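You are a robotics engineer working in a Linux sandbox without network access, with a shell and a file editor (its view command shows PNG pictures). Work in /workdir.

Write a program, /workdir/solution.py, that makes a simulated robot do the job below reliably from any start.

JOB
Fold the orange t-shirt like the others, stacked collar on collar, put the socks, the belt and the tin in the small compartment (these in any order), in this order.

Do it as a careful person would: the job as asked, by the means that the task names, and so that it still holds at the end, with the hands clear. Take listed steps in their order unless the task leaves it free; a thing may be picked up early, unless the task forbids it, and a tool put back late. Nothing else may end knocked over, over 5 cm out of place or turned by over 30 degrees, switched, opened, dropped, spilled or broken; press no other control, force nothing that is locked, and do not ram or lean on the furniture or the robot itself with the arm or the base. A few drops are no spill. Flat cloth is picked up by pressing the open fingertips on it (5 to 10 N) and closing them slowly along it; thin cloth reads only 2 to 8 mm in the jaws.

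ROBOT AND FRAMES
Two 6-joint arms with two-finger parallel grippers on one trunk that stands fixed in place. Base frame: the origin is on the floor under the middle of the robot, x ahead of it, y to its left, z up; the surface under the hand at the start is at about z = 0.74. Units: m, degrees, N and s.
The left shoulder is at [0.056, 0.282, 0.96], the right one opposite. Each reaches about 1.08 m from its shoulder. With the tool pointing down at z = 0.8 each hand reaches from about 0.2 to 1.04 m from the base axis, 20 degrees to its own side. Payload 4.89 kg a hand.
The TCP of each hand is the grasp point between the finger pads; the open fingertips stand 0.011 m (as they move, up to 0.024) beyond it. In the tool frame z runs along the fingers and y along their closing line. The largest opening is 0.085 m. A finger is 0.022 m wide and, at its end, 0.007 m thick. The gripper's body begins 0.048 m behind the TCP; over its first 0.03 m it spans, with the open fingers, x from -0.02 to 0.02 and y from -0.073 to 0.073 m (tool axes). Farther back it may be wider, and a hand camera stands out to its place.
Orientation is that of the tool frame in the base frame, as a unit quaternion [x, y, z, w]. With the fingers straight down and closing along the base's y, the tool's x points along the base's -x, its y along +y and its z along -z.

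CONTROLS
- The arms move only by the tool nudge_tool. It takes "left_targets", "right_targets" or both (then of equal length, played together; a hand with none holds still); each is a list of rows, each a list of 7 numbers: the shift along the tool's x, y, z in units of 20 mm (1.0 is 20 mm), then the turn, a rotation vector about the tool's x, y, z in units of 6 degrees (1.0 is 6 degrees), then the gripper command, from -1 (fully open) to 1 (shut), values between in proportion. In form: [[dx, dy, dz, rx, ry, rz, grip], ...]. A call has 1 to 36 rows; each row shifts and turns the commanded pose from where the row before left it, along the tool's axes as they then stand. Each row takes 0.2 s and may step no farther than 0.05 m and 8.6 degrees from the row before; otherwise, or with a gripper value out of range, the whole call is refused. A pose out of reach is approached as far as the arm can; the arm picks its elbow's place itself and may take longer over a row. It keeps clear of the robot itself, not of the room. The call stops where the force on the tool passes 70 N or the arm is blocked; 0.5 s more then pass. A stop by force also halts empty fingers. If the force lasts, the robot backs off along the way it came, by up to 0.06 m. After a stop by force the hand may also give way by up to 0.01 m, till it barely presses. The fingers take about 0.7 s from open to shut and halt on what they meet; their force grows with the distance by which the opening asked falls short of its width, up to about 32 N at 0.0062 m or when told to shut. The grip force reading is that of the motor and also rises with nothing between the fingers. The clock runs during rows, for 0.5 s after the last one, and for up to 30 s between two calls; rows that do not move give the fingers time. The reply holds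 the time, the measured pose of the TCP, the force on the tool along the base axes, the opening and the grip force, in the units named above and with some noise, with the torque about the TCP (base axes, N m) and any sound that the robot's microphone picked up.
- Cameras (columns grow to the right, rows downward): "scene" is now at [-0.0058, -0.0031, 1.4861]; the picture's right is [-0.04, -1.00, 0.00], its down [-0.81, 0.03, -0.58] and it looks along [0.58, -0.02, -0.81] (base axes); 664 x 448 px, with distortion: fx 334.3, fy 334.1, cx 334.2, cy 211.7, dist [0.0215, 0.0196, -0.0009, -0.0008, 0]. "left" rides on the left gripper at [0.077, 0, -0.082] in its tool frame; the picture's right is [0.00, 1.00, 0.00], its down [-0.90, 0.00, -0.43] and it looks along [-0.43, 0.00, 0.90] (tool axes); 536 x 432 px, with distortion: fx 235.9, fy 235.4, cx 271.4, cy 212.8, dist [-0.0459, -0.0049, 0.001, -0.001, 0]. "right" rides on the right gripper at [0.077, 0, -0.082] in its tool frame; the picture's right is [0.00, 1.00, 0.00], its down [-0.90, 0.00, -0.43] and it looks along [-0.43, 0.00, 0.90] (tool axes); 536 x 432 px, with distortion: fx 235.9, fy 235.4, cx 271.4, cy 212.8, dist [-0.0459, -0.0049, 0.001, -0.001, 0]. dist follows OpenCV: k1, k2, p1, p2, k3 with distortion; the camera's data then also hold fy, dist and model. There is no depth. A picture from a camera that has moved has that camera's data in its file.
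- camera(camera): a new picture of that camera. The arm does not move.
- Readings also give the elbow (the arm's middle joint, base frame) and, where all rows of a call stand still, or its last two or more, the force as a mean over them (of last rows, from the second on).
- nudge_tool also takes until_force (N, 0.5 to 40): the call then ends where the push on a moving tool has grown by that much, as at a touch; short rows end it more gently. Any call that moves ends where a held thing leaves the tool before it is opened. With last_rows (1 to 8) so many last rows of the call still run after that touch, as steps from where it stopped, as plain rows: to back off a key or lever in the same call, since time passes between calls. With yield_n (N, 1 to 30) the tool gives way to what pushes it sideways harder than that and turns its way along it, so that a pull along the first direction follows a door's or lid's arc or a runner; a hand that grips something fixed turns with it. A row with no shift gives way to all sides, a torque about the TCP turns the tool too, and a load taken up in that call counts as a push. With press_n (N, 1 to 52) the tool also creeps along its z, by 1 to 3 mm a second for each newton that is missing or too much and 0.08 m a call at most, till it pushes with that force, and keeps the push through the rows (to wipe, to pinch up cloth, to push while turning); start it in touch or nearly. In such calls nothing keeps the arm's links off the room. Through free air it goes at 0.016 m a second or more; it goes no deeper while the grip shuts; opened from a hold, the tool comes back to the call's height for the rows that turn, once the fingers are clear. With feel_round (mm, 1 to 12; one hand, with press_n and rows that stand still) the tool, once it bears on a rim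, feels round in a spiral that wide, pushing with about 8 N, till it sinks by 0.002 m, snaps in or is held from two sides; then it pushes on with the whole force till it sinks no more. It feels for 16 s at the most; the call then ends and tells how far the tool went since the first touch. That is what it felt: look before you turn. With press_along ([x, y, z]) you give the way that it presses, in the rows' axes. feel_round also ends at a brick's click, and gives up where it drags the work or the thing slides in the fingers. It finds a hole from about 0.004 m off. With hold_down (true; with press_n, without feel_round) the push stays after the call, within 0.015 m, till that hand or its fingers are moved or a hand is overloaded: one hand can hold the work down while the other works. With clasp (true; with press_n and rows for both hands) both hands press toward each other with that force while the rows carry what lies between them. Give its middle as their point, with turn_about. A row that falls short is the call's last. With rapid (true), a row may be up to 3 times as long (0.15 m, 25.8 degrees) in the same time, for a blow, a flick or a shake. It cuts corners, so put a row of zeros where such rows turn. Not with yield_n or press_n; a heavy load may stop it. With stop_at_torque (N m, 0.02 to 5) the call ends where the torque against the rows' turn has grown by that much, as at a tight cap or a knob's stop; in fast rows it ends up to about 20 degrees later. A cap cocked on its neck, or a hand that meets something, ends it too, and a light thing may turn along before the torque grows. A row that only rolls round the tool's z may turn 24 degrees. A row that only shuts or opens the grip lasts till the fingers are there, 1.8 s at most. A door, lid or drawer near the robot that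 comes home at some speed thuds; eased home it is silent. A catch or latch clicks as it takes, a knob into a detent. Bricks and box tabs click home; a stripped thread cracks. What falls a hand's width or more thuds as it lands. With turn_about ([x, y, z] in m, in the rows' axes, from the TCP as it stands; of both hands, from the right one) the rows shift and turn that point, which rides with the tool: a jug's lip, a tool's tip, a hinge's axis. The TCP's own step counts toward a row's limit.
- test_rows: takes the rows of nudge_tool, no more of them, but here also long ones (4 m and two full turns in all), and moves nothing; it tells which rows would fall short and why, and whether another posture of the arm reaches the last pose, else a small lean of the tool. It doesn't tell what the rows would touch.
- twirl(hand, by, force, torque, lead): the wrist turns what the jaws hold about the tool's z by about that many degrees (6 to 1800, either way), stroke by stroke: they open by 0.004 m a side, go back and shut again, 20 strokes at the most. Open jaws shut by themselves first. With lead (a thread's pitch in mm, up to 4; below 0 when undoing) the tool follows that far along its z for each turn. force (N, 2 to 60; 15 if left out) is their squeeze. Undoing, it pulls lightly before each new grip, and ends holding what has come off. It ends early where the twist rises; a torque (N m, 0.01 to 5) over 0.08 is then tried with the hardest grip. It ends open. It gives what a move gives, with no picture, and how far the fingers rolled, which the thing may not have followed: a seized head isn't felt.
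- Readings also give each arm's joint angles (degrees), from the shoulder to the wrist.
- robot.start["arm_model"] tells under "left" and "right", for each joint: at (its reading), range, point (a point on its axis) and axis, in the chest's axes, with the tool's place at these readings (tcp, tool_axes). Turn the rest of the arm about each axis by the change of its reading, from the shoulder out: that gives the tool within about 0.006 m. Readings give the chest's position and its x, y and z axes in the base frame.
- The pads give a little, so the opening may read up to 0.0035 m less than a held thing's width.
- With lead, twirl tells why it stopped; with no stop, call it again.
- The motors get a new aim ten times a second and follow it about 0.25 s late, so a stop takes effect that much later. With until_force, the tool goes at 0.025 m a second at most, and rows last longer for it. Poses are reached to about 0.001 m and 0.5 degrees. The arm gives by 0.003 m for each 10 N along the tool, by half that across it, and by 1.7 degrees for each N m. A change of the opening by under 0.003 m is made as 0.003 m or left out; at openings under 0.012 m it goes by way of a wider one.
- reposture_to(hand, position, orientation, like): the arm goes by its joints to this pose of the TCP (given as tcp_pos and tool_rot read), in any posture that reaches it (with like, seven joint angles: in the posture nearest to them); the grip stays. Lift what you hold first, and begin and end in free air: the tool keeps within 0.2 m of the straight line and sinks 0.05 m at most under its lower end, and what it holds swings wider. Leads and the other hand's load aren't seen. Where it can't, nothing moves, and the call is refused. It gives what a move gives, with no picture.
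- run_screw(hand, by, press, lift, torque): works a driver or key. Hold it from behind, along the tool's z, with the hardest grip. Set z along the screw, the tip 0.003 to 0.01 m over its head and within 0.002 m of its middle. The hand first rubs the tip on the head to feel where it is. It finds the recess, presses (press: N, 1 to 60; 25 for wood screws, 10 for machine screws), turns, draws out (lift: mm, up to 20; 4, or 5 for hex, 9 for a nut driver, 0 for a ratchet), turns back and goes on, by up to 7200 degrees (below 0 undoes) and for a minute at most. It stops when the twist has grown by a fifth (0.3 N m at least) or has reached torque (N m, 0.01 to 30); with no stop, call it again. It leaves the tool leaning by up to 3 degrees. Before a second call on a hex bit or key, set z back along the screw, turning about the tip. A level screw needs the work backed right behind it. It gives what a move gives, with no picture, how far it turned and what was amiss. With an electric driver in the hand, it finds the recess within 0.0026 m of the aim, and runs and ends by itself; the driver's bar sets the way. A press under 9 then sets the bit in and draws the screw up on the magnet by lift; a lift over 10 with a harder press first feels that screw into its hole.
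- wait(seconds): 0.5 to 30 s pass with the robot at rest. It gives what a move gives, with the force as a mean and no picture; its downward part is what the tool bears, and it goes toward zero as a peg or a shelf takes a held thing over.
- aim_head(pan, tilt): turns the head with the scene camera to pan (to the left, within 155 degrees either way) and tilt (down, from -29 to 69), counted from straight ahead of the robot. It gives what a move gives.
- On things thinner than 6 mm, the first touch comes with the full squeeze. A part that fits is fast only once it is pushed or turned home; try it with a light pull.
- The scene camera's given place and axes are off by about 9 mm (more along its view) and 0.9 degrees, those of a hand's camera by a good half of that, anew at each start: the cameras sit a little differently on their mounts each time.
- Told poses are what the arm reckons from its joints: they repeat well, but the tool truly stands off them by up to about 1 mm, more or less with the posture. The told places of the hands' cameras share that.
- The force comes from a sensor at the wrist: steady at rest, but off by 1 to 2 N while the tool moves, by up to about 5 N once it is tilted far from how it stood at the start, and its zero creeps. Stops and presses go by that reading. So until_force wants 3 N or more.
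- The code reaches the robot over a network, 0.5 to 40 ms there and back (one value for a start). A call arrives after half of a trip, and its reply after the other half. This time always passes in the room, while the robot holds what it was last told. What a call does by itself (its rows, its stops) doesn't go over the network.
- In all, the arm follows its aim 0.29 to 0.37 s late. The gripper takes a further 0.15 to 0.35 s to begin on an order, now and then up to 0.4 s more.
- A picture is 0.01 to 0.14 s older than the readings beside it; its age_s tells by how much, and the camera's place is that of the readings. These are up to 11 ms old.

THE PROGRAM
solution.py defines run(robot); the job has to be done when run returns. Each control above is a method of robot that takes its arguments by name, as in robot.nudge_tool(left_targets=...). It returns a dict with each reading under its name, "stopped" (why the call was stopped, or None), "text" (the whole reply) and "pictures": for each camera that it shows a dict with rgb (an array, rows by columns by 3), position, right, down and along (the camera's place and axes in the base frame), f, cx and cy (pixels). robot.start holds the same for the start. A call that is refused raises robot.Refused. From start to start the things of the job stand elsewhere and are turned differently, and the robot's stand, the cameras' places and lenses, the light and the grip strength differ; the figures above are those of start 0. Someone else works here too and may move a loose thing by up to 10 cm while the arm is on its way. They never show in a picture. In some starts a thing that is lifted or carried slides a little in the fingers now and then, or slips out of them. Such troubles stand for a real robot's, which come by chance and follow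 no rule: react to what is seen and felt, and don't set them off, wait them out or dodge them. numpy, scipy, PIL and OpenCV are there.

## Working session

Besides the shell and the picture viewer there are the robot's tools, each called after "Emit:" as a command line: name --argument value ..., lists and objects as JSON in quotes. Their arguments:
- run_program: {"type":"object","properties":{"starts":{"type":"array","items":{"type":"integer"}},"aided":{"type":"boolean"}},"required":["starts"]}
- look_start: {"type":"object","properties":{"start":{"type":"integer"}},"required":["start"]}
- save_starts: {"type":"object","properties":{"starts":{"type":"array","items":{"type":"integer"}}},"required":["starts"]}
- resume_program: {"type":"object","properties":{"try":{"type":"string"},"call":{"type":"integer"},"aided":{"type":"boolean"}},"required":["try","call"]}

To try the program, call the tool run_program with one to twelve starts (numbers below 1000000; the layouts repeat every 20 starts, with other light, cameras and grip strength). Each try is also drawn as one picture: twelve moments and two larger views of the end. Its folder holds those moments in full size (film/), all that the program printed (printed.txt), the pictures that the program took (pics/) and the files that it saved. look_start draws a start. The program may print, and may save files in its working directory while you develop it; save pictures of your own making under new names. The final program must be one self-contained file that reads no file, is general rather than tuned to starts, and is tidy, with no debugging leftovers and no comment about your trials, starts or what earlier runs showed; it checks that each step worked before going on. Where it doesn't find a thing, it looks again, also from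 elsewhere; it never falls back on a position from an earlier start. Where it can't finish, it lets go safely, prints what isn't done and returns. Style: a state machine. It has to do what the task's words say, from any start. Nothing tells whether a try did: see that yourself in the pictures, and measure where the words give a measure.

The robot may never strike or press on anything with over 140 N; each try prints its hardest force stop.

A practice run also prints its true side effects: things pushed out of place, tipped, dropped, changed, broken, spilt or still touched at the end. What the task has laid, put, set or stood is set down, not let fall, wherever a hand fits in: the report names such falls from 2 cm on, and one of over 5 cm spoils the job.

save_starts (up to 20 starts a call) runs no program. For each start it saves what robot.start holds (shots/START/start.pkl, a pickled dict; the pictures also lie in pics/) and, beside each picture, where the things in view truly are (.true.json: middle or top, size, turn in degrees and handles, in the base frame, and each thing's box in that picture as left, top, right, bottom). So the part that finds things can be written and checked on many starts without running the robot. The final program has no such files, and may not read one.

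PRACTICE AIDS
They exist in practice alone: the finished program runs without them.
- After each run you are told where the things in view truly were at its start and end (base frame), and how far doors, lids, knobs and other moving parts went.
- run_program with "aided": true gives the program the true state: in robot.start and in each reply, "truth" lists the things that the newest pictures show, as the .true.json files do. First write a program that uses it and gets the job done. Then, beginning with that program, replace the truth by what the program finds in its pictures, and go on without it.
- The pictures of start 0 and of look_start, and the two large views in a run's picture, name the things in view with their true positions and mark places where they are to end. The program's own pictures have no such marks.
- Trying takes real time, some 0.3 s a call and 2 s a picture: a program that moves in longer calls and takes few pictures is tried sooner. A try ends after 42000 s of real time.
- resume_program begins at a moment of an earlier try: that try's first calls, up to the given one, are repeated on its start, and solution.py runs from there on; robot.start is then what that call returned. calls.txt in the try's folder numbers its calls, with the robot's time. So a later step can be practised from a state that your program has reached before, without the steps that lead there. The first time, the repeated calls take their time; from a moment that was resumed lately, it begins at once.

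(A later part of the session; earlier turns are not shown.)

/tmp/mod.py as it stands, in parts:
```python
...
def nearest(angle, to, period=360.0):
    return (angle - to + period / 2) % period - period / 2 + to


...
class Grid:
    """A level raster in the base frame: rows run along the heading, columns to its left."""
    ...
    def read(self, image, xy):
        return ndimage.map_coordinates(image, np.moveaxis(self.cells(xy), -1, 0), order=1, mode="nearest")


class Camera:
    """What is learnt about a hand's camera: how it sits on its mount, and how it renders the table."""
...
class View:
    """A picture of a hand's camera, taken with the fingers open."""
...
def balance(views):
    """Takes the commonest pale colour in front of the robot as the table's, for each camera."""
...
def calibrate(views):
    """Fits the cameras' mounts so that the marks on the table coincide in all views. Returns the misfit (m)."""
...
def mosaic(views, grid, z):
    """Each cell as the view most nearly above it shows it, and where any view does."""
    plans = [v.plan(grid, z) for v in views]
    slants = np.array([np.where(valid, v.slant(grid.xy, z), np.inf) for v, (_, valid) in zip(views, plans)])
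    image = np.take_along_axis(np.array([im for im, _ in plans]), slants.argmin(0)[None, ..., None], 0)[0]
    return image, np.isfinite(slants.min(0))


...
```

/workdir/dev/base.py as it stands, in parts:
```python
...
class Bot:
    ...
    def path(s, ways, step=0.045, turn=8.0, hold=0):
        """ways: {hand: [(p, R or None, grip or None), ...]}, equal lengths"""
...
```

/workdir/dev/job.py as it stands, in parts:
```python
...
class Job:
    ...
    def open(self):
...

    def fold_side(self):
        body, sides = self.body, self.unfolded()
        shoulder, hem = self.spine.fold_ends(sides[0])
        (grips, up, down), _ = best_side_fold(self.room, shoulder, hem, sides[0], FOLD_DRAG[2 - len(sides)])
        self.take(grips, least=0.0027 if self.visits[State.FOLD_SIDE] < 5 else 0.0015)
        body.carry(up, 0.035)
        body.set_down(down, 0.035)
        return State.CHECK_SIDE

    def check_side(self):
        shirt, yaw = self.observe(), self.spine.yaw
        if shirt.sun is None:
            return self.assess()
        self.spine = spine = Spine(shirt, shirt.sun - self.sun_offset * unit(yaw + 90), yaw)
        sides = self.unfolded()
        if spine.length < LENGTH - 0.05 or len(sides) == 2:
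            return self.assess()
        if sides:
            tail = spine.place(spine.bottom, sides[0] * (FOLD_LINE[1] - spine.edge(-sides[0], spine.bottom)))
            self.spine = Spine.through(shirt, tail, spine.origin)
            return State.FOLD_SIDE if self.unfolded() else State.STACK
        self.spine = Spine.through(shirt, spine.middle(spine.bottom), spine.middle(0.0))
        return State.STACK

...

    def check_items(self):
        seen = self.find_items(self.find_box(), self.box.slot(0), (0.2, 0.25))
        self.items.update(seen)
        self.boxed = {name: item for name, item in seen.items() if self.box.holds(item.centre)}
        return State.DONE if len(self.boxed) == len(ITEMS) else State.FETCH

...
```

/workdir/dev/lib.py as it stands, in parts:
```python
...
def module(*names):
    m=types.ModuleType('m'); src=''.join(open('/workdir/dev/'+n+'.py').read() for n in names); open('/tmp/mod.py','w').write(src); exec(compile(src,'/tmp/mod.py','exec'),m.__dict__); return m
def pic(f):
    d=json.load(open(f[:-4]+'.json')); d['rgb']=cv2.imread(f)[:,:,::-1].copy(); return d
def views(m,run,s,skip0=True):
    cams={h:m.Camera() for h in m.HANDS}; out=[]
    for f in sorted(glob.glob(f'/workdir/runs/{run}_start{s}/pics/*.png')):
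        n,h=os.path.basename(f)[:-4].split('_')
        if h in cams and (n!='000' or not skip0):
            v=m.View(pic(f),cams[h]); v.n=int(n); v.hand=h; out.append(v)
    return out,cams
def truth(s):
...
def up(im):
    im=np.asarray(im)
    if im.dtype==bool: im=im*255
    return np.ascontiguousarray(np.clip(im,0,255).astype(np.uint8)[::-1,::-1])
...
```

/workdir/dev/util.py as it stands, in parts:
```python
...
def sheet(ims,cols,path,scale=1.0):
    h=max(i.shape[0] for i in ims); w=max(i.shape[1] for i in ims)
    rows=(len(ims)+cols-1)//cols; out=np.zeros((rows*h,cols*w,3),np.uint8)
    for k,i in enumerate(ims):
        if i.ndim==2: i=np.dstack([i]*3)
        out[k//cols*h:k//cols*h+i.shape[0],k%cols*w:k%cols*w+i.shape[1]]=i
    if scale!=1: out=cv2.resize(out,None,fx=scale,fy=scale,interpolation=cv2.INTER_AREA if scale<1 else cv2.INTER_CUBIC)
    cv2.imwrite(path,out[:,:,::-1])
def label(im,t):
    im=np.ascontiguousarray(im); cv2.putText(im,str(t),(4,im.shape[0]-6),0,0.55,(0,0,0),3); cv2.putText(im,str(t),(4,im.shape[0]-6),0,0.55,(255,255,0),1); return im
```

```bash
cd /workdir/dev
for s in 80 82 85 87 89 90 91 92 93 94 95 98; do echo "--- $s: $(grep -E '^== STATE|TROUBLE' ../runs/010_start$s/log.txt | sed 's/== STATE //; s/check_items/ci/; s/check_side/cs/; s/fold_side/FS/; s/inspect/i/' | tr '\n' ' ' | cut -c1-520)"; grep 'check_stack (' ../runs/010_start$s/log.txt | cut -c1-150; grep real= ../runs/010_start$s/log.txt | tail -1 | cut -c1-30; done
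```

```text
--- 80: survey open i spread i FS cs FS cs stack check_stack ci fetch ci fetch ci fetch ci 
  > check_stack (0.2s): State.CHECK_ITEMS misfit(min,max,size) [-0.013 -0.018  0.01   0.01   0.023  0.028]
[113] t=183.0 real=3931 n=3 ['
--- 82: survey open i spread i FS cs FS !! TROUBLE a pinch did not hold the cloth cs FS !! TROUBLE an arm fell short cs FS !! TROUBLE an arm fell short cs FS !! TROUBLE an arm fell short cs FS !! TROUBLE an arm fell short cs FS !! TROUBLE an arm fell short cs FS cs stack check_stack ci fetch ci fetch ci fetch ci 
  > check_stack (0.2s): State.CHECK_ITEMS misfit(min,max,size) [-0.007 -0.022  0.009  0.027  0.016  0.049]
[145] t=250.6 real=4429 n=5 ['
--- 85: survey open i spread i FS cs FS cs stack check_stack ci fetch ci fetch ci fetch ci 
  > check_stack (0.2s): State.CHECK_ITEMS misfit(min,max,size) [-0.008 -0.019  0.013  0.012  0.021  0.03 ]
[113] t=194.0 real=4204 n=5 ['
--- 87: survey open i spread i FS cs FS cs stack check_stack ci fetch ci fetch ci fetch ci 
  > check_stack (0.2s): State.CHECK_ITEMS misfit(min,max,size) [-0.009 -0.022  0.014  0.022  0.023  0.044]
[113] t=202.6 real=4511 n=3 ['
--- 89: survey open i spread i FS cs FS cs stack check_stack ci fetch ci fetch ci fetch ci 
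  > check_stack (0.2s): State.CHECK_ITEMS misfit(min,max,size) [-0.01  -0.008  0.014  0.021  0.023  0.029]
[113] t=192.9 real=4536 n=3 ['
--- 90: survey open i spread i open i open i spread i spread i spread !! TROUBLE an arm fell short i spread !! TROUBLE an arm fell short i spread i FS !! TROUBLE a pinch did not hold the cloth cs FS cs FS cs stack check_stack !! TROUBLE an arm fell short check_stack ci fetch ci fetch ci fetch ci 
  > check_stack (0.2s): State.CHECK_ITEMS misfit(min,max,size) [-0.012 -0.014  0.017  0.035  0.028  0.048]
[193] t=391.9 real=7838 n=5 ['
--- 91: survey open i spread i spread i FS cs FS cs stack !! TROUBLE a pinch did not hold the cloth cs stack check_stack ci fetch !! TROUBLE something slipped out of the fingers ci fetch ci fetch !! TROUBLE something slipped out of the fingers ci fetch ci fetch ci 
  > check_stack (0.2s): State.CHECK_ITEMS misfit(min,max,size) [-0.007 -0.03   0.018  0.022  0.025  0.052]
[161] t=278.2 real=5560 n=5 ['
--- 92: survey open !! TROUBLE an arm fell short i !! TROUBLE an arm fell short i spread i FS cs FS cs stack check_stack ci fetch ci fetch ci fetch ci 
  > check_stack (0.2s): State.CHECK_ITEMS misfit(min,max,size) [-0.009 -0.024  0.013  0.02   0.022  0.044]
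[116] t=203.8 real=4156 n=3 ['
--- 93: survey open i spread i FS cs FS cs stack check_stack ci fetch ci fetch ci fetch ci 
  > check_stack (0.2s): State.CHECK_ITEMS misfit(min,max,size) [-0.007 -0.02   0.015  0.022  0.022  0.041]
[113] t=200.7 real=4388 n=6 ['
--- 94: survey open i spread i FS cs FS cs stack check_stack ci fetch ci fetch ci fetch ci 
  > check_stack (0.2s): State.CHECK_ITEMS misfit(min,max,size) [-0.015 -0.016 -0.005  0.008  0.01   0.025]
[113] t=188.0 real=4370 n=4 ['
--- 95: survey open i spread i FS cs FS cs stack !! TROUBLE an arm fell short cs !! TROUBLE the shirt is not to be seen cs !! TROUBLE the shirt is not to be seen cs !! TROUBLE the shirt is not to be seen cs !! TROUBLE the shirt is not to be seen cs !! TROUBLE the shirt is not to be seen cs !! TROUBLE the shirt is not to be seen cs !! TROUBLE the shirt is not to be seen cs !! TROUBLE the shirt is not to be seen cs !! TROUBLE the shirt is not to be seen cs !! TROUBLE the shirt is not to be seen cs !! TROUBLE the shirt is not
[361] t=392.9 real=5426 n=4 ['
--- 98: survey open i open i open !! TROUBLE a pinch did not hold the cloth i spread !! TROUBLE the hands cannot get at the shirt i open i spread i FS cs FS cs stack check_stack ci fetch ci fetch ci fetch ci 
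  > check_stack (0.2s): State.CHECK_ITEMS misfit(min,max,size) [-0.01  -0.008  0.009  0.027  0.019  0.035]
[153] t=278.0 real=6818 n=4 ['
```

```bash
cd /workdir/dev; cat > v3.py <<'E'
"""v3.py run state starts... : plan views of the pictures taken in the given state (first occurrence(s))"""
from lib import *
import re
m=module('arm','eye','things','cloth')
def parse(run,s):
    L=open(f'/workdir/runs/{run}_start{s}/log.txt').read().splitlines(); S=[]
    for l in L:
        if l.startswith('== STATE'): S.append(dict(name=l.split()[-1],pics=[],lines=[],truth=None))
        elif S:
            S[-1]['lines'].append(l); k=re.match(r'\[\s*(\d+)\] camera (\w+)',l)
            if k: S[-1]['pics'].append((int(k[1]),k[2]))
            if 'TRUTH orange' in l: S[-1]['truth']=eval(l.split('t-shirt ')[1])
    return S
def setup(run,s):
    V,c=views(m,run,s); S=parse(run,s)
    files=sorted(glob.glob(f'/workdir/runs/{run}_start{s}/pics/*.png')); files=[f for f in files if not os.path.basename(f).startswith('000')]
    k=0
    for st in S:
        st['views']=[]
        for n,cam in st['pics']:
            f=files[k]; k+=1; assert f.endswith(cam+'.png'),(f,cam); v=m.View(pic(f),c.get(cam) or m.Camera()); v.file=f; st['views'].append(v)
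    W=S[0]['views']; m.balance(W[:8]); m.calibrate(W[:9])
    return S
if __name__=='__main__':
    run,state,half=sys.argv[1],sys.argv[2],float(sys.argv[3]); ims=[]
    for s in sys.argv[4:]:
        S=setup(run,s); T=truth(int(s)); last=None
        for i,st in enumerate(S):
            last=st['truth'] or last
            if st['name'] in state.split(','):
                if st['name']=='check_stack':
                    p=T['folded t-shirt']; g=m.Grid(p['centre'],(half,half),half/150,m.nearest(p['yaw']+90,0,180)); im,_=m.mosaic(st['views'][:2],g,0.80)
                    im=np.uint8(np.clip(im,0,255)); a=np.int32(g.middle-np.array([0.1145,0.0945])/g.cell); b=np.int32(g.middle+np.array([0.1145,0.0945])/g.cell); cv2.rectangle(im,tuple(a[::-1].tolist()),tuple(b[::-1].tolist()),(0,0,255),1)
                else:
                    g=m.Grid(last['centre'],(half,half),half/130); im,_=m.mosaic(st['views'][:2],g,0.743)
                ims.append(label(up(im),f"{s}:{i}{st['name'][:8]}"))
    sheet(ims,4 if 'stack' in state else 5,'/tmp/a.png')
E
python3 v3.py 010 check_stack 0.17 80 82 85 87 89 90 91 92 93 94 98
```

```text
Traceback (most recent call last):
  File "/workdir/dev/v3.py", line 32, in <module>
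    p=T['folded t-shirt']; g=m.Grid(p['centre'],(half,half),half/150,m.nearest(p['yaw']+90,0,180)); im,_=m.mosaic(st['views'][:2],g,0.80)
                                                                                                         ~~~~~~~~^^^^^^^^^^^^^^^^^^^^^^^^
  File "/tmp/mod.py", line 362, in mosaic
    image = np.take_along_axis(np.array([im for im, _ in plans]), slants.argmin(0)[None, ..., None], 0)[0]
                                                                  ~~~~~~~~~~~~~^^^
ValueError: attempt to get argmin of an empty sequence
```

View /tmp/a.png

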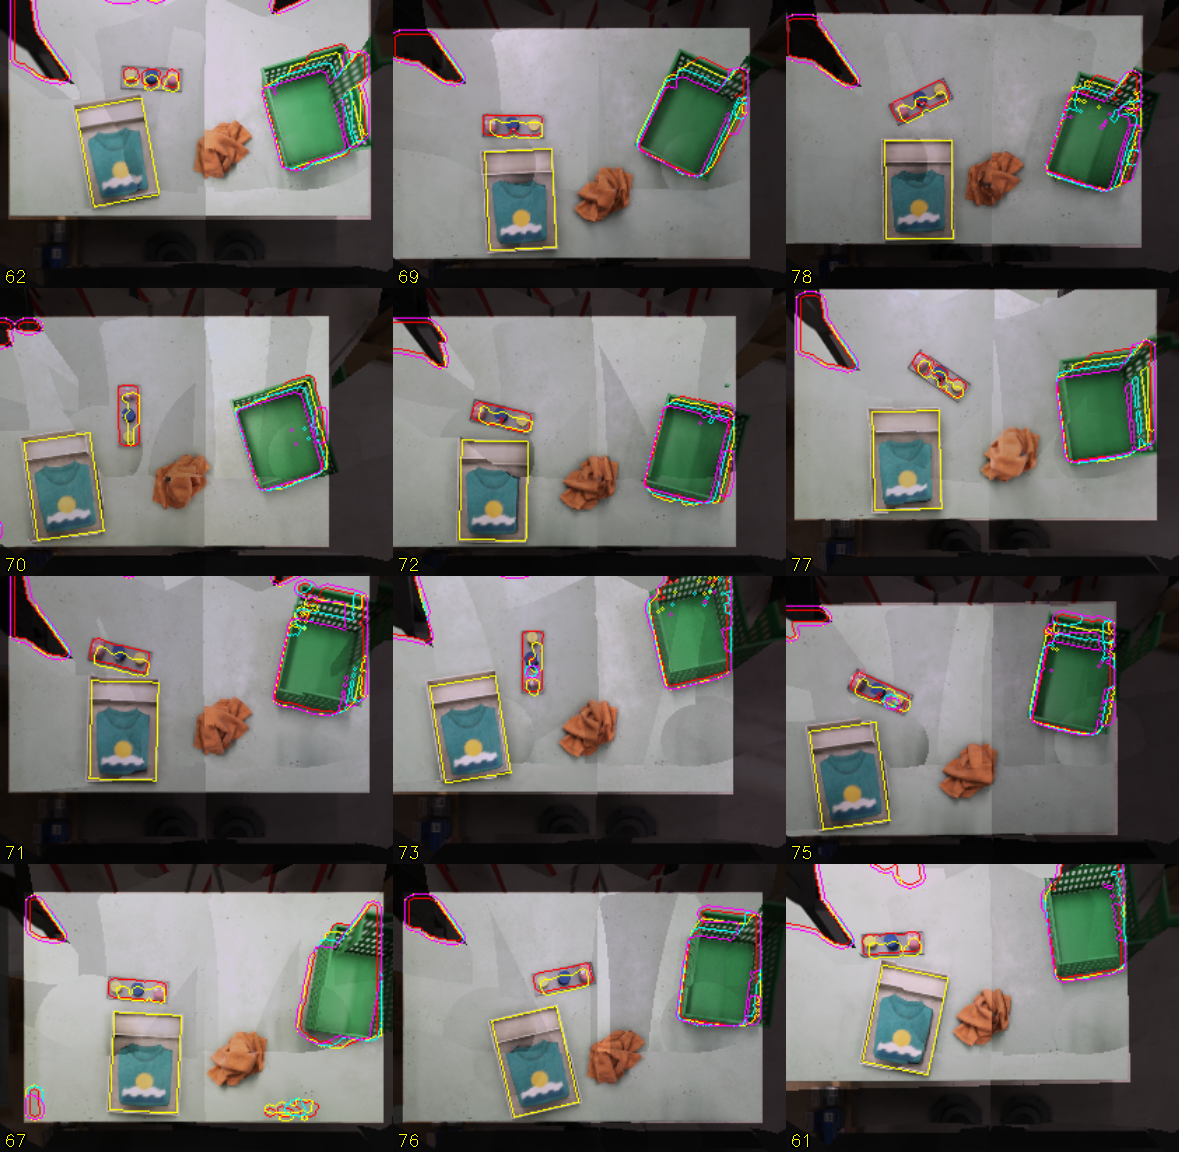

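```bash
cd /workdir/dev; ls; wc -l arm.py eye.py things.py cloth.py body.py moves.py job.py
```

```text
arm.py
base.py
body.py
bot2.py
cloth.py
common.py
dev.py
e1.py
e2.py
e3.py
e4.py
e5.py
e6.py
eye.py
fake.py
fake2.py
job.py
lay.py
lib.py
mk.sh
mkd.sh
moves.py
room.py
t10.py
t11.py
t4.py
t5.py
t6.py
t7.py
t8.py
t9.py
things.py
util.py
v1.py
v2.py
v3.py
var.py
  156 arm.py
  197 eye.py
  227 things.py
  177 cloth.py
  137 body.py
  226 moves.py
  327 job.py
 1447 total
```

```bash
cd /workdir/dev; cat moves.py; cat body.py
```

```text
# ---------------------------------------------------------------- ways to move cloth

PINCH, PRESS = 0.036, 6             # opening before a pinch (m), and the push on the cloth (N)
LENGTH, WIDTH, CHEST = 0.41, 0.322, 0.123   # the flat shirt's body, and from its neck to the print's sun
SLEEVE_SPAN = 0.38                  # between the hands, when they hold it by the sleeves' ends
HEM_INSET = 0.018, 0.02             # a pinch at a hem corner: in from the hem, in from the side
FOLD_LINE = 0.086, 0.092            # a side fold's distance from the middle: at the shoulder, at the hem
FOLD_RISE, FOLD_TILT, FOLD_DRAG = 0.17, 20, (0.02, 0.007)
HALF_INSET, HALF_GAP = 0.016, 0.04  # the pinch for the half fold: in from the strip's edges, and its opening
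UPPER = 0.0                         # how much longer than the pile the strip's upper half is taken
CARRY = 0.044                       # how high an item is lifted: just over the box's rim
GATHER = 0.015                      # how much of the cloth's length a pinch takes up on either side


def lifted(stance, rise, gap=None):
    return {hand: moved(q, rise, gap=gap) for hand, q in stance.items()}


def reachable(stance):
    return {hand: ARMS[hand].leaning(q) for hand, q in stance.items()}


def grip_at(hand, xy, yaw, gap=PINCH, z=TABLE, lean=(0.0, 0.0)):
    """A pose for a pinch; it leans only across the jaws, so that both fingertips touch."""
    return ARMS[hand].leaning(ARMS[hand].unwound(pose(xy, z, yaw, lean, gap)), unit(yaw))


def pair(middle, facing, span, z, twists=(0, 0), lean=(0.0, 0.0)):
    """Both hands side by side, shut; each is turned from the way they face by its twist."""
    outward = {hand: SIDE[hand] * unit(facing + 90) for hand in HANDS}
    return reachable({hand: pose(middle + outward[hand] * span / 2, z, facing + twist, lean - outward[hand] * splay(span))
                      for hand, twist in zip(HANDS, twists)})


def bearings(stance):
    """The middle between the hands, the way they face and their distance."""
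    left, right = (stance[hand][:2] for hand in HANDS)
    return (left + right) / 2, nearest(heading(left - right) - 90, 0), norm(left - right)


def swing(start, goal):
    """Stances that lead both hands from one stance to another, the line between them turning evenly."""
    (m0, f0, s0), (m1, f1, s1) = bearings(start), bearings(goal)
    path = []
    for k in np.linspace(0, 1, 3 + int(abs(f1 - f0) / 25))[1:-1]:
        stance = {hand: start[hand] + k * (goal[hand] - start[hand]) for hand in HANDS}
        for hand, q in stance.items():
            q[:2] = m0 + k * (m1 - m0) + SIDE[hand] * (s0 + k * (s1 - s0)) / 2 * unit(f0 + k * (f1 - f0) + 90)
        path.append(reachable(stance))
    return path + [goal]


def withdrawal(stance, away, gap=0.03, unlean=0.0):
    """Opens the fingers and draws them out of what they held, upward and each hand its own way."""
    path = [lifted(stance, 0.0, gap)]
    for rise, out, part in ((0.004, 0.004, 0), (0.015, 0.015, 0), (0.045, 0.03, 0.5), (0.085, 0.03, 1)):
        keep = np.r_[np.ones(4), np.full(2, 1 - unlean * part), 1]
        path.append(reachable({hand: moved(q, rise, away[hand] * out, gap) * keep for hand, q in stance.items()}))
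    return path


def end_grips(ends, centre):
    """Pinches on two corners that stick out of a heap, the jaws closing toward its middle."""
    ends = sorted(ends, key=lambda end: -end[0][1])
    facing = heading(ends[0][0] - ends[1][0]) - 90
    grips = {}
    for hand, (tip, way) in zip(HANDS, ends):
        out = (tip - centre) / norm(tip - centre)
        grips[hand] = grip_at(hand, tip - 0.026 * (way + out) / norm(way + out), nearest(heading(out) - 90, facing, 180))
    return grips


def sleeve_lay(centre, yaw, backward):
    """From hanging by the sleeves to lying with the collar toward yaw, and away."""
    facing = nearest(yaw + 180 * backward, 0)
    path = [pair(centre + unit(yaw) * along, facing, SLEEVE_SPAN - slack, TABLE + high)
            for along, high, slack in ((-0.16, 0.33, 0.01), (-0.15, 0.29, 0.0), (0.13, 0.015, 0.0))]
    return path + withdrawal(path[-1], {hand: 0.7 * SIDE[hand] * unit(facing + 90) for hand in HANDS}, 0.04)


def hem_grips(corners, swapped=False, deeper=0.0):
    """Pinches on the hem's corners, the jaws closing across the hem; and the hands' twists."""
    up = unit(heading(corners[1] - corners[0]) + 90)
    left, right = corners[::-1] if swapped else corners
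    facing = nearest(heading(left - right) - 90, 0)
    twists = (90, 90) if facing < -50 else (-90, -90) if facing > 50 else (-90, 90)
    return {hand: grip_at(hand, corner + up * (HEM_INSET[0] + deeper) - SIDE[hand] * unit(facing + 90) * HEM_INSET[1],
                          facing + twist) for hand, corner, twist in zip(HANDS, (left, right), twists)}, twists


def hem_lay(centre, yaw, backward, twists):
    """From hanging by the hem to lying with the collar toward yaw, and away; the collar lands first."""
    facing, way = nearest(yaw + 180 * backward, 0), unit(yaw)
    path = [pair(centre + way * along, facing, WIDTH - 2 * HEM_INSET[1], TABLE + high, twists, way * lean)
            for along, high, lean in ((0.24, 0.45, 25), (0.22, 0.39, 25), (-0.14, 0.04, 15), (-0.19, 0.01, 10))]
    return path + withdrawal(path[-1], dict.fromkeys(HANDS, -0.5 * way))


def side_fold(shoulder, hem, side, far, drag):
    """Pinches on a fold line, the way up and inward till the flap hangs, and the way back that lays it under."""
    yaw = heading(shoulder - hem)
    out = unit(yaw + 90 * side)
    grips = {hand: grip_at(hand, shoulder if hand == far else hem, yaw) for hand in HANDS}

    def stance(rise, inward, tilt=0.0):
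        return reachable({hand: moved(q, rise, unit(yaw) * (0.002 if hand == far else -0.002) - out * (GATHER + inward), 0.0)
                          - pose((0, 0), 0, 0, out * tilt * FOLD_TILT) for hand, q in grips.items()})

    up = [stance(0.03, 0.012), stance(0.6 * FOLD_RISE, 0.42 * FOLD_RISE)] + [stance(FOLD_RISE, 0.8 * FOLD_RISE)] * 3
    down = [stance(0.5 * FOLD_RISE, 0.35 * FOLD_RISE, 0.4), stance(0.03, 0.012 - drag, 0.8), stance(0.012, -drag, 1.0)]
    return grips, up, down + withdrawal(down[-1], dict.fromkeys(HANDS, out), 0.028, 0.6)


def half_grips(room, middle, yaw, width):
    """Pinches on both edges of the strip, the jaws closing along it; the hands lean only to keep clear."""
    span, left = max(width - 2 * HALF_INSET, 0.13), unit(yaw + 90)
    choices = [{hand: grip_at(hand, middle + SIDE[hand] * span / 2 * left, yaw - 90 * SIDE[hand], HALF_GAP,
                              lean=left * (lean - SIDE[hand] * splay(span))) for hand in HANDS} for lean in (0, 8, -8, 16, -16)]
    return max(choices, key=lambda grips: min(0.01, margin(stepped([grips, grips]), room)))


def splay(span):
    """How far (degrees) hands this close together lean apart."""
    return max(0.0, 200 * (0.15 - span))


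def half_lay(pile, span, upper):
    """From hanging double over the pile's collar to lying on it; upper is the length from the pinch to the collar."""
    way, left, end = unit(pile.yaw), unit(pile.yaw + 90), pile.length / 2 - (upper - GATHER)

    def lay(lean, apart):
        path = []
        for along, high, part in ((0.125, upper + 0.03, 0), (0.11, upper - 0.015, 0), (end + 0.02, 0.04, 0.8), (end, 0.016, 1)):
            stance = pair(pile.centre + way * along, pile.yaw, span, pile.top + high, (-90, 90), way * lean * part)
            path.append(reachable({**stance, "right": stance["right"] + pose((0, 0), 0, 0, left * apart * part)}))
        return path + withdrawal(path[-1], dict.fromkeys(HANDS, -0.5 * way))

    choices = [lay(lean, apart) for apart in (0, 8, 16, 24) for lean in (15, 0, -12, -22, -32)]
    return max(choices, key=lambda path: min(0.012, margin(stepped(path))) - 0.001 * max(0, abs(path[3]["left"][4:6] @ left) - 6))


def item_grip(item, others, box):
    """The left hand's pose round an item: the jaws along its length if it has one, clear of its neighbours."""
    yaws = item.yaw - 90 + np.arange(0, 360, 180 if item.length > 1.3 * item.width else 15)
    grips = [grip_at("left", item.centre, yaw, min(item.length + 0.024, FULL), TABLE + 0.008) for yaw in yaws]

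    def merit(q):
        tips = q[:2] + np.outer([1, -1], unit(q[3] + 90)) * (q[6] / 2 + 0.005)
        gaps = [norm(tips - other.centre).min() - other.length / 2 for other in others]
        gaps += [reach for reach in (0.0, 0.005, 0.01, 0.015, 0.02) if box.covers(tips, reach).any()]
        return min(gaps + [0.025, ARMS["left"].slack(q)[0] + 0.017]) - 0.00004 * abs(q[3] - box.yaw) - 0.0005 * norm(q[4:6])
    return max(grips, key=merit)


# ---------------------------------------------------------------- where to lay it

def footprint(*half):
    """Points all over a shape that is the same on both sides, given by the corners of one."""
    corners = np.vstack([half, np.array(half)[::-1] * [1, -1]])
    rim = np.vstack([np.linspace(a, b, int(norm(b - a) / 0.02) + 1, endpoint=False)
                     for a, b in zip(corners, np.roll(corners, -1, 0))])
    return np.vstack([rim, rim[::2] / 2])


BY_SLEEVES = footprint((-0.18, 0.18), (0.08, 0.17), (0.1, 0.21), (0.14, 0.21))
BY_HEM = footprint((-0.23, 0.165), (0.04, 0.16), (0.05, 0.19), (0.15, 0.19), (0.19, 0.155), (0.22, 0.06))


def strain(room, *paths):
    """How awkward paths are: 0 when the hands stay fairly upright and well clear of all limits."""
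    worst = 0.0
    for path in paths:
        rows = stepped(path[:1] + path, 0.08, 25)
        lean = max(norm(r[:, 4:6]).max() for r in rows.values())
        worst = max(worst, 3 * max(0.0, 0.012 - margin(rows, room)) + 0.0005 * max(0.0, lean - 27))
    return worst


def best_place(room, shape, yaws, cost):
    """The centre and the heading at which a shape lies most clear of things, less what that costs the arms."""
    options = []
    for yaw in yaws:
        for x in np.arange(0.36, 0.8, 0.02):
            spots = np.c_[np.full(71, x), np.linspace(-0.35, 0.35, 71)]
            clear = room.room_for_cloth(spots[:, None] + shape @ turned(yaw).T)
            options.append((min(clear.max(), 0.025) + 0.1 * clear.max(), spots[clear.argmax()], yaw))
    best = (-np.inf, None, None)
    for clear, centre, yaw in sorted(options, key=lambda option: -option[0])[:120]:
        if clear > best[0]:
            best = max(best, (clear - cost(centre, yaw), centre, yaw), key=lambda option: option[0])
    return best[1:]


CROSSWISE = [side * yaw for side in (1, -1) for yaw in (75, 82, 90, 98)]


def best_side_fold(room, shoulder, hem, side, drag):
    """The side fold with the handier of the two arms at the shoulder, and its strain."""
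    folds = [side_fold(shoulder, hem, side, far, drag) for far in HANDS]
    costs = [strain(room, [grips] + up + down) + 0.0008 * max(norm(q[4:6]) for q in grips.values()) for grips, up, down in folds]
    return folds[np.argmin(costs)], min(costs)


def plan_sleeve_lay(room, backward):
    def cost(centre, yaw):
        corners = centre + np.array([[-0.15, 0.15], [-0.15, -0.15]]) @ turned(yaw).T
        turning = 0.0 if backward else 0.0003 * max(0, abs(yaw) - 30)
        return strain(room, sleeve_lay(centre, yaw, backward), [hem_grips(corners)[0]]) + turning
    centre, yaw = best_place(room, BY_SLEEVES, CROSSWISE if backward else range(-90, 91, 10), cost)
    return centre, sleeve_lay(centre, yaw, backward)


def plan_hem_lay(room, backward, twists):
    def cost(centre, yaw):
        total = strain(room, hem_lay(centre, yaw, backward, twists))
        if backward:
            return total
        total += strain(room, [half_grips(room, centre - 0.025 * unit(yaw), yaw, sum(FOLD_LINE))])
        for side in (1, -1):
            shoulder, hem = centre + np.array([[0.175, side * FOLD_LINE[0]], [-0.2, side * FOLD_LINE[1]]]) @ turned(yaw).T
            total += best_side_fold(room, shoulder, hem, side, FOLD_DRAG[0])[1] / 2
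        return total
    centre, yaw = best_place(room, BY_HEM, CROSSWISE if backward else range(-30, 46, 5), cost)
    return centre, hem_lay(centre, yaw, backward, twists)


# ---------------------------------------------------------------- the robot

class Trouble(Exception):
    """A step did not go as planned."""


class Slip(Trouble):
    """What a hand held has left it; rest is the part of the path that was still to go."""

    def __init__(self, rest):
        super().__init__("something slipped out of the fingers")
        self.rest = rest


PARKED = {hand: pose((0.45, 0.3 * SIDE[hand]), 1.06, 0, gap=FULL) for hand in HANDS}


class Body:
    """Moves the two arms through poses, and takes pictures."""
    CRUISE = TABLE + 0.17

    def __init__(self, robot):
        self.robot, self.reading = robot, robot.start
        self.cameras = {name: Camera() for name in HANDS + ("scene",)}
        self.gaps = {hand: self.width(hand) for hand in HANDS}
        self.room = None

    def call(self, control, **arguments):
        try:
            reply = getattr(self.robot, control)(**arguments)
        except self.robot.Refused as refusal:
            raise Trouble(f"a move was refused: {refusal}") from refusal
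        if "left_tcp_pos" in reply:
            self.reading = reply
        return reply

    def width(self, hand):
        return self.reading[f"{hand}_grip_width"]

    def force(self, hand):
        return np.array(self.reading[f"{hand}_wrist_force"], float)

    def frame(self, hand):
        axes = Rotation.from_quat(self.reading[f"{hand}_tool_rot"]).as_matrix()
        return np.array(self.reading[f"{hand}_tcp_pos"], float), axes

    def at(self, hand):
        tcp, axes = self.frame(hand)
        way = axes[:, 2]
        lean = unit(heading(way)) * np.degrees(np.arccos(np.clip(-way[2], -1, 1)))
        upright = Rotation.from_rotvec([-lean[1], lean[0], 0], degrees=True).apply(-axes[:, 0])
        tip = tcp + TIP * way
        return ARMS[hand].unwound(pose(tip, tip[2], heading(upright), lean, self.gaps[hand]))

    def stance(self, hands=HANDS):
        return {hand: self.at(hand) for hand in hands}

    def holds(self, hand):
        return self.gaps[hand] == 0 and self.width(hand) > 0.0012

    def targets(self, hand, poses):
        """Poses as the rows of nudge_tool; the first starts where a pressing arm was told to be."""
        places, axes = frames(poses)
        tcp, now = self.frame(hand)
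        tcp += now[:, 2] * 0.0003 * max(0.0, -self.force(hand) @ now[:, 2] - 2)
        axes = np.concatenate([[now], axes])
        shifts = np.einsum("nij,ni->nj", axes[:-1], np.diff(np.vstack([tcp, places]), axis=0))
        turns = Rotation.from_matrix(axes[:-1].transpose(0, 2, 1) @ axes[1:]).as_rotvec(degrees=True)
        return np.c_[shifts / 0.02, turns / 6, np.clip(1 - 2 * poses[:, 6] / FULL, -1, 1)].tolist()

    def follow(self, path, step=0.045, turn=7.5, **options):
        """Goes through the stances of a path. Returns whether it got to the end with nothing in the way."""
        rows = stepped([self.stance(path[0])] + path, step, turn)
        for first in range(0, len(next(iter(rows.values()))), 36):
            part = {hand: r[first:first + 36] for hand, r in rows.items()}
            reply = self.call("nudge_tool", **{f"{h}_targets": self.targets(h, r) for h, r in part.items()}, **options)
            self.gaps.update({hand: r[-1, 6] for hand, r in part.items()})
            stopped = reply.get("stopped") or ""
            if "left the tool" in stopped:
                reached = first + np.argmin(sum(norm(r[:, :3] - self.at(hand)[:3]) for hand, r in part.items()))
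                raise Slip([dict(zip(rows, stance)) for stance in zip(*rows.values())][reached:])
            if stopped and "until_force" in options:
                return False
            if stopped:
                raise Trouble(stopped)
            if any(norm(self.at(hand)[:3] - r[-1, :3]) > 0.025 for hand, r in part.items()):
                raise Trouble("an arm fell short")
        return True

    def carry(self, path, step=0.045):
        """Follows a path with cloth, to its end even if a pinch gives way. Returns whether all held."""
        try:
            self.follow(path, step)
        except Slip as slip:
            self.carry(slip.rest, step)
        return all(self.holds(hand) for hand in path[0])

    def set_down(self, path, step=0.045):
        """Follows a path that lays cloth down and, once that has come to rest, the part that lets it go."""
        shut = [stance for stance in path if stance["left"][6] == 0]
        held = self.carry(shut, step)
        self.follow(path[len(shut):])
        return held

    def travel(self, goals):
        """Takes empty hands to poses: together where the arms stay clear, else in turn."""
        there = {**self.stance(), **goals}
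        here = {hand: moved(self.at(hand), gap=there[hand][6]) for hand in HANDS}
        start, end = ({h: ARMS[h].leaning(moved(q, max(0.0, self.CRUISE - q[2]))) for h, q in s.items()}
                      for s in (here, there))
        vias = [[], *([{**start, h: end[h]}] for h in HANDS), [PARKED],
                *([{**start, h: PARKED[h]}, {**end, h: PARKED[h]}] for h in HANDS)]
        routes = [[there]] + [[start, *via, end, there] for via in vias]
        need = min(0.02, *(margin(stepped([s, s]), self.room) for s in (here, there))) - 0.004
        route = max(routes, key=lambda r: min(need, margin(stepped([here] + r, 0.03, 10), self.room)))
        self.gaps.update({hand: q[6] for hand, q in here.items()})
        self.follow(route, 0.07, 16, rapid=True)

    def view(self, camera):
        return View(self.call("camera", camera=camera)["pictures"][camera], self.cameras[camera])

    def look(self, stance, hands=None):
        """Pictures from a stance, with the fingers wide open."""
        hands = hands or list(stance)
        self.travel({hand: ARMS[hand].leaning(moved(q, gap=FULL)) for hand, q in stance.items()})
        if min(self.width(hand) for hand in hands) < FULL - 0.004:
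            self.call("wait", seconds=0.5)
        return [self.view(hand) for hand in hands]

    def pinch(self, grips, thick):
        """Presses the open fingertips on cloth and shuts them. Returns how thick each pinch is."""
        self.follow([lifted(grips, thick + rise) for rise in (0.045, 0.02, 0.004, 0.004)])
        self.follow([lifted(grips, thick + rise) for rise in (0.001, -0.001, -0.001)] + [lifted(grips, thick - 0.001, 0.0)],
                    press_n=PRESS)
        return [self.width(hand) for hand in grips]
```

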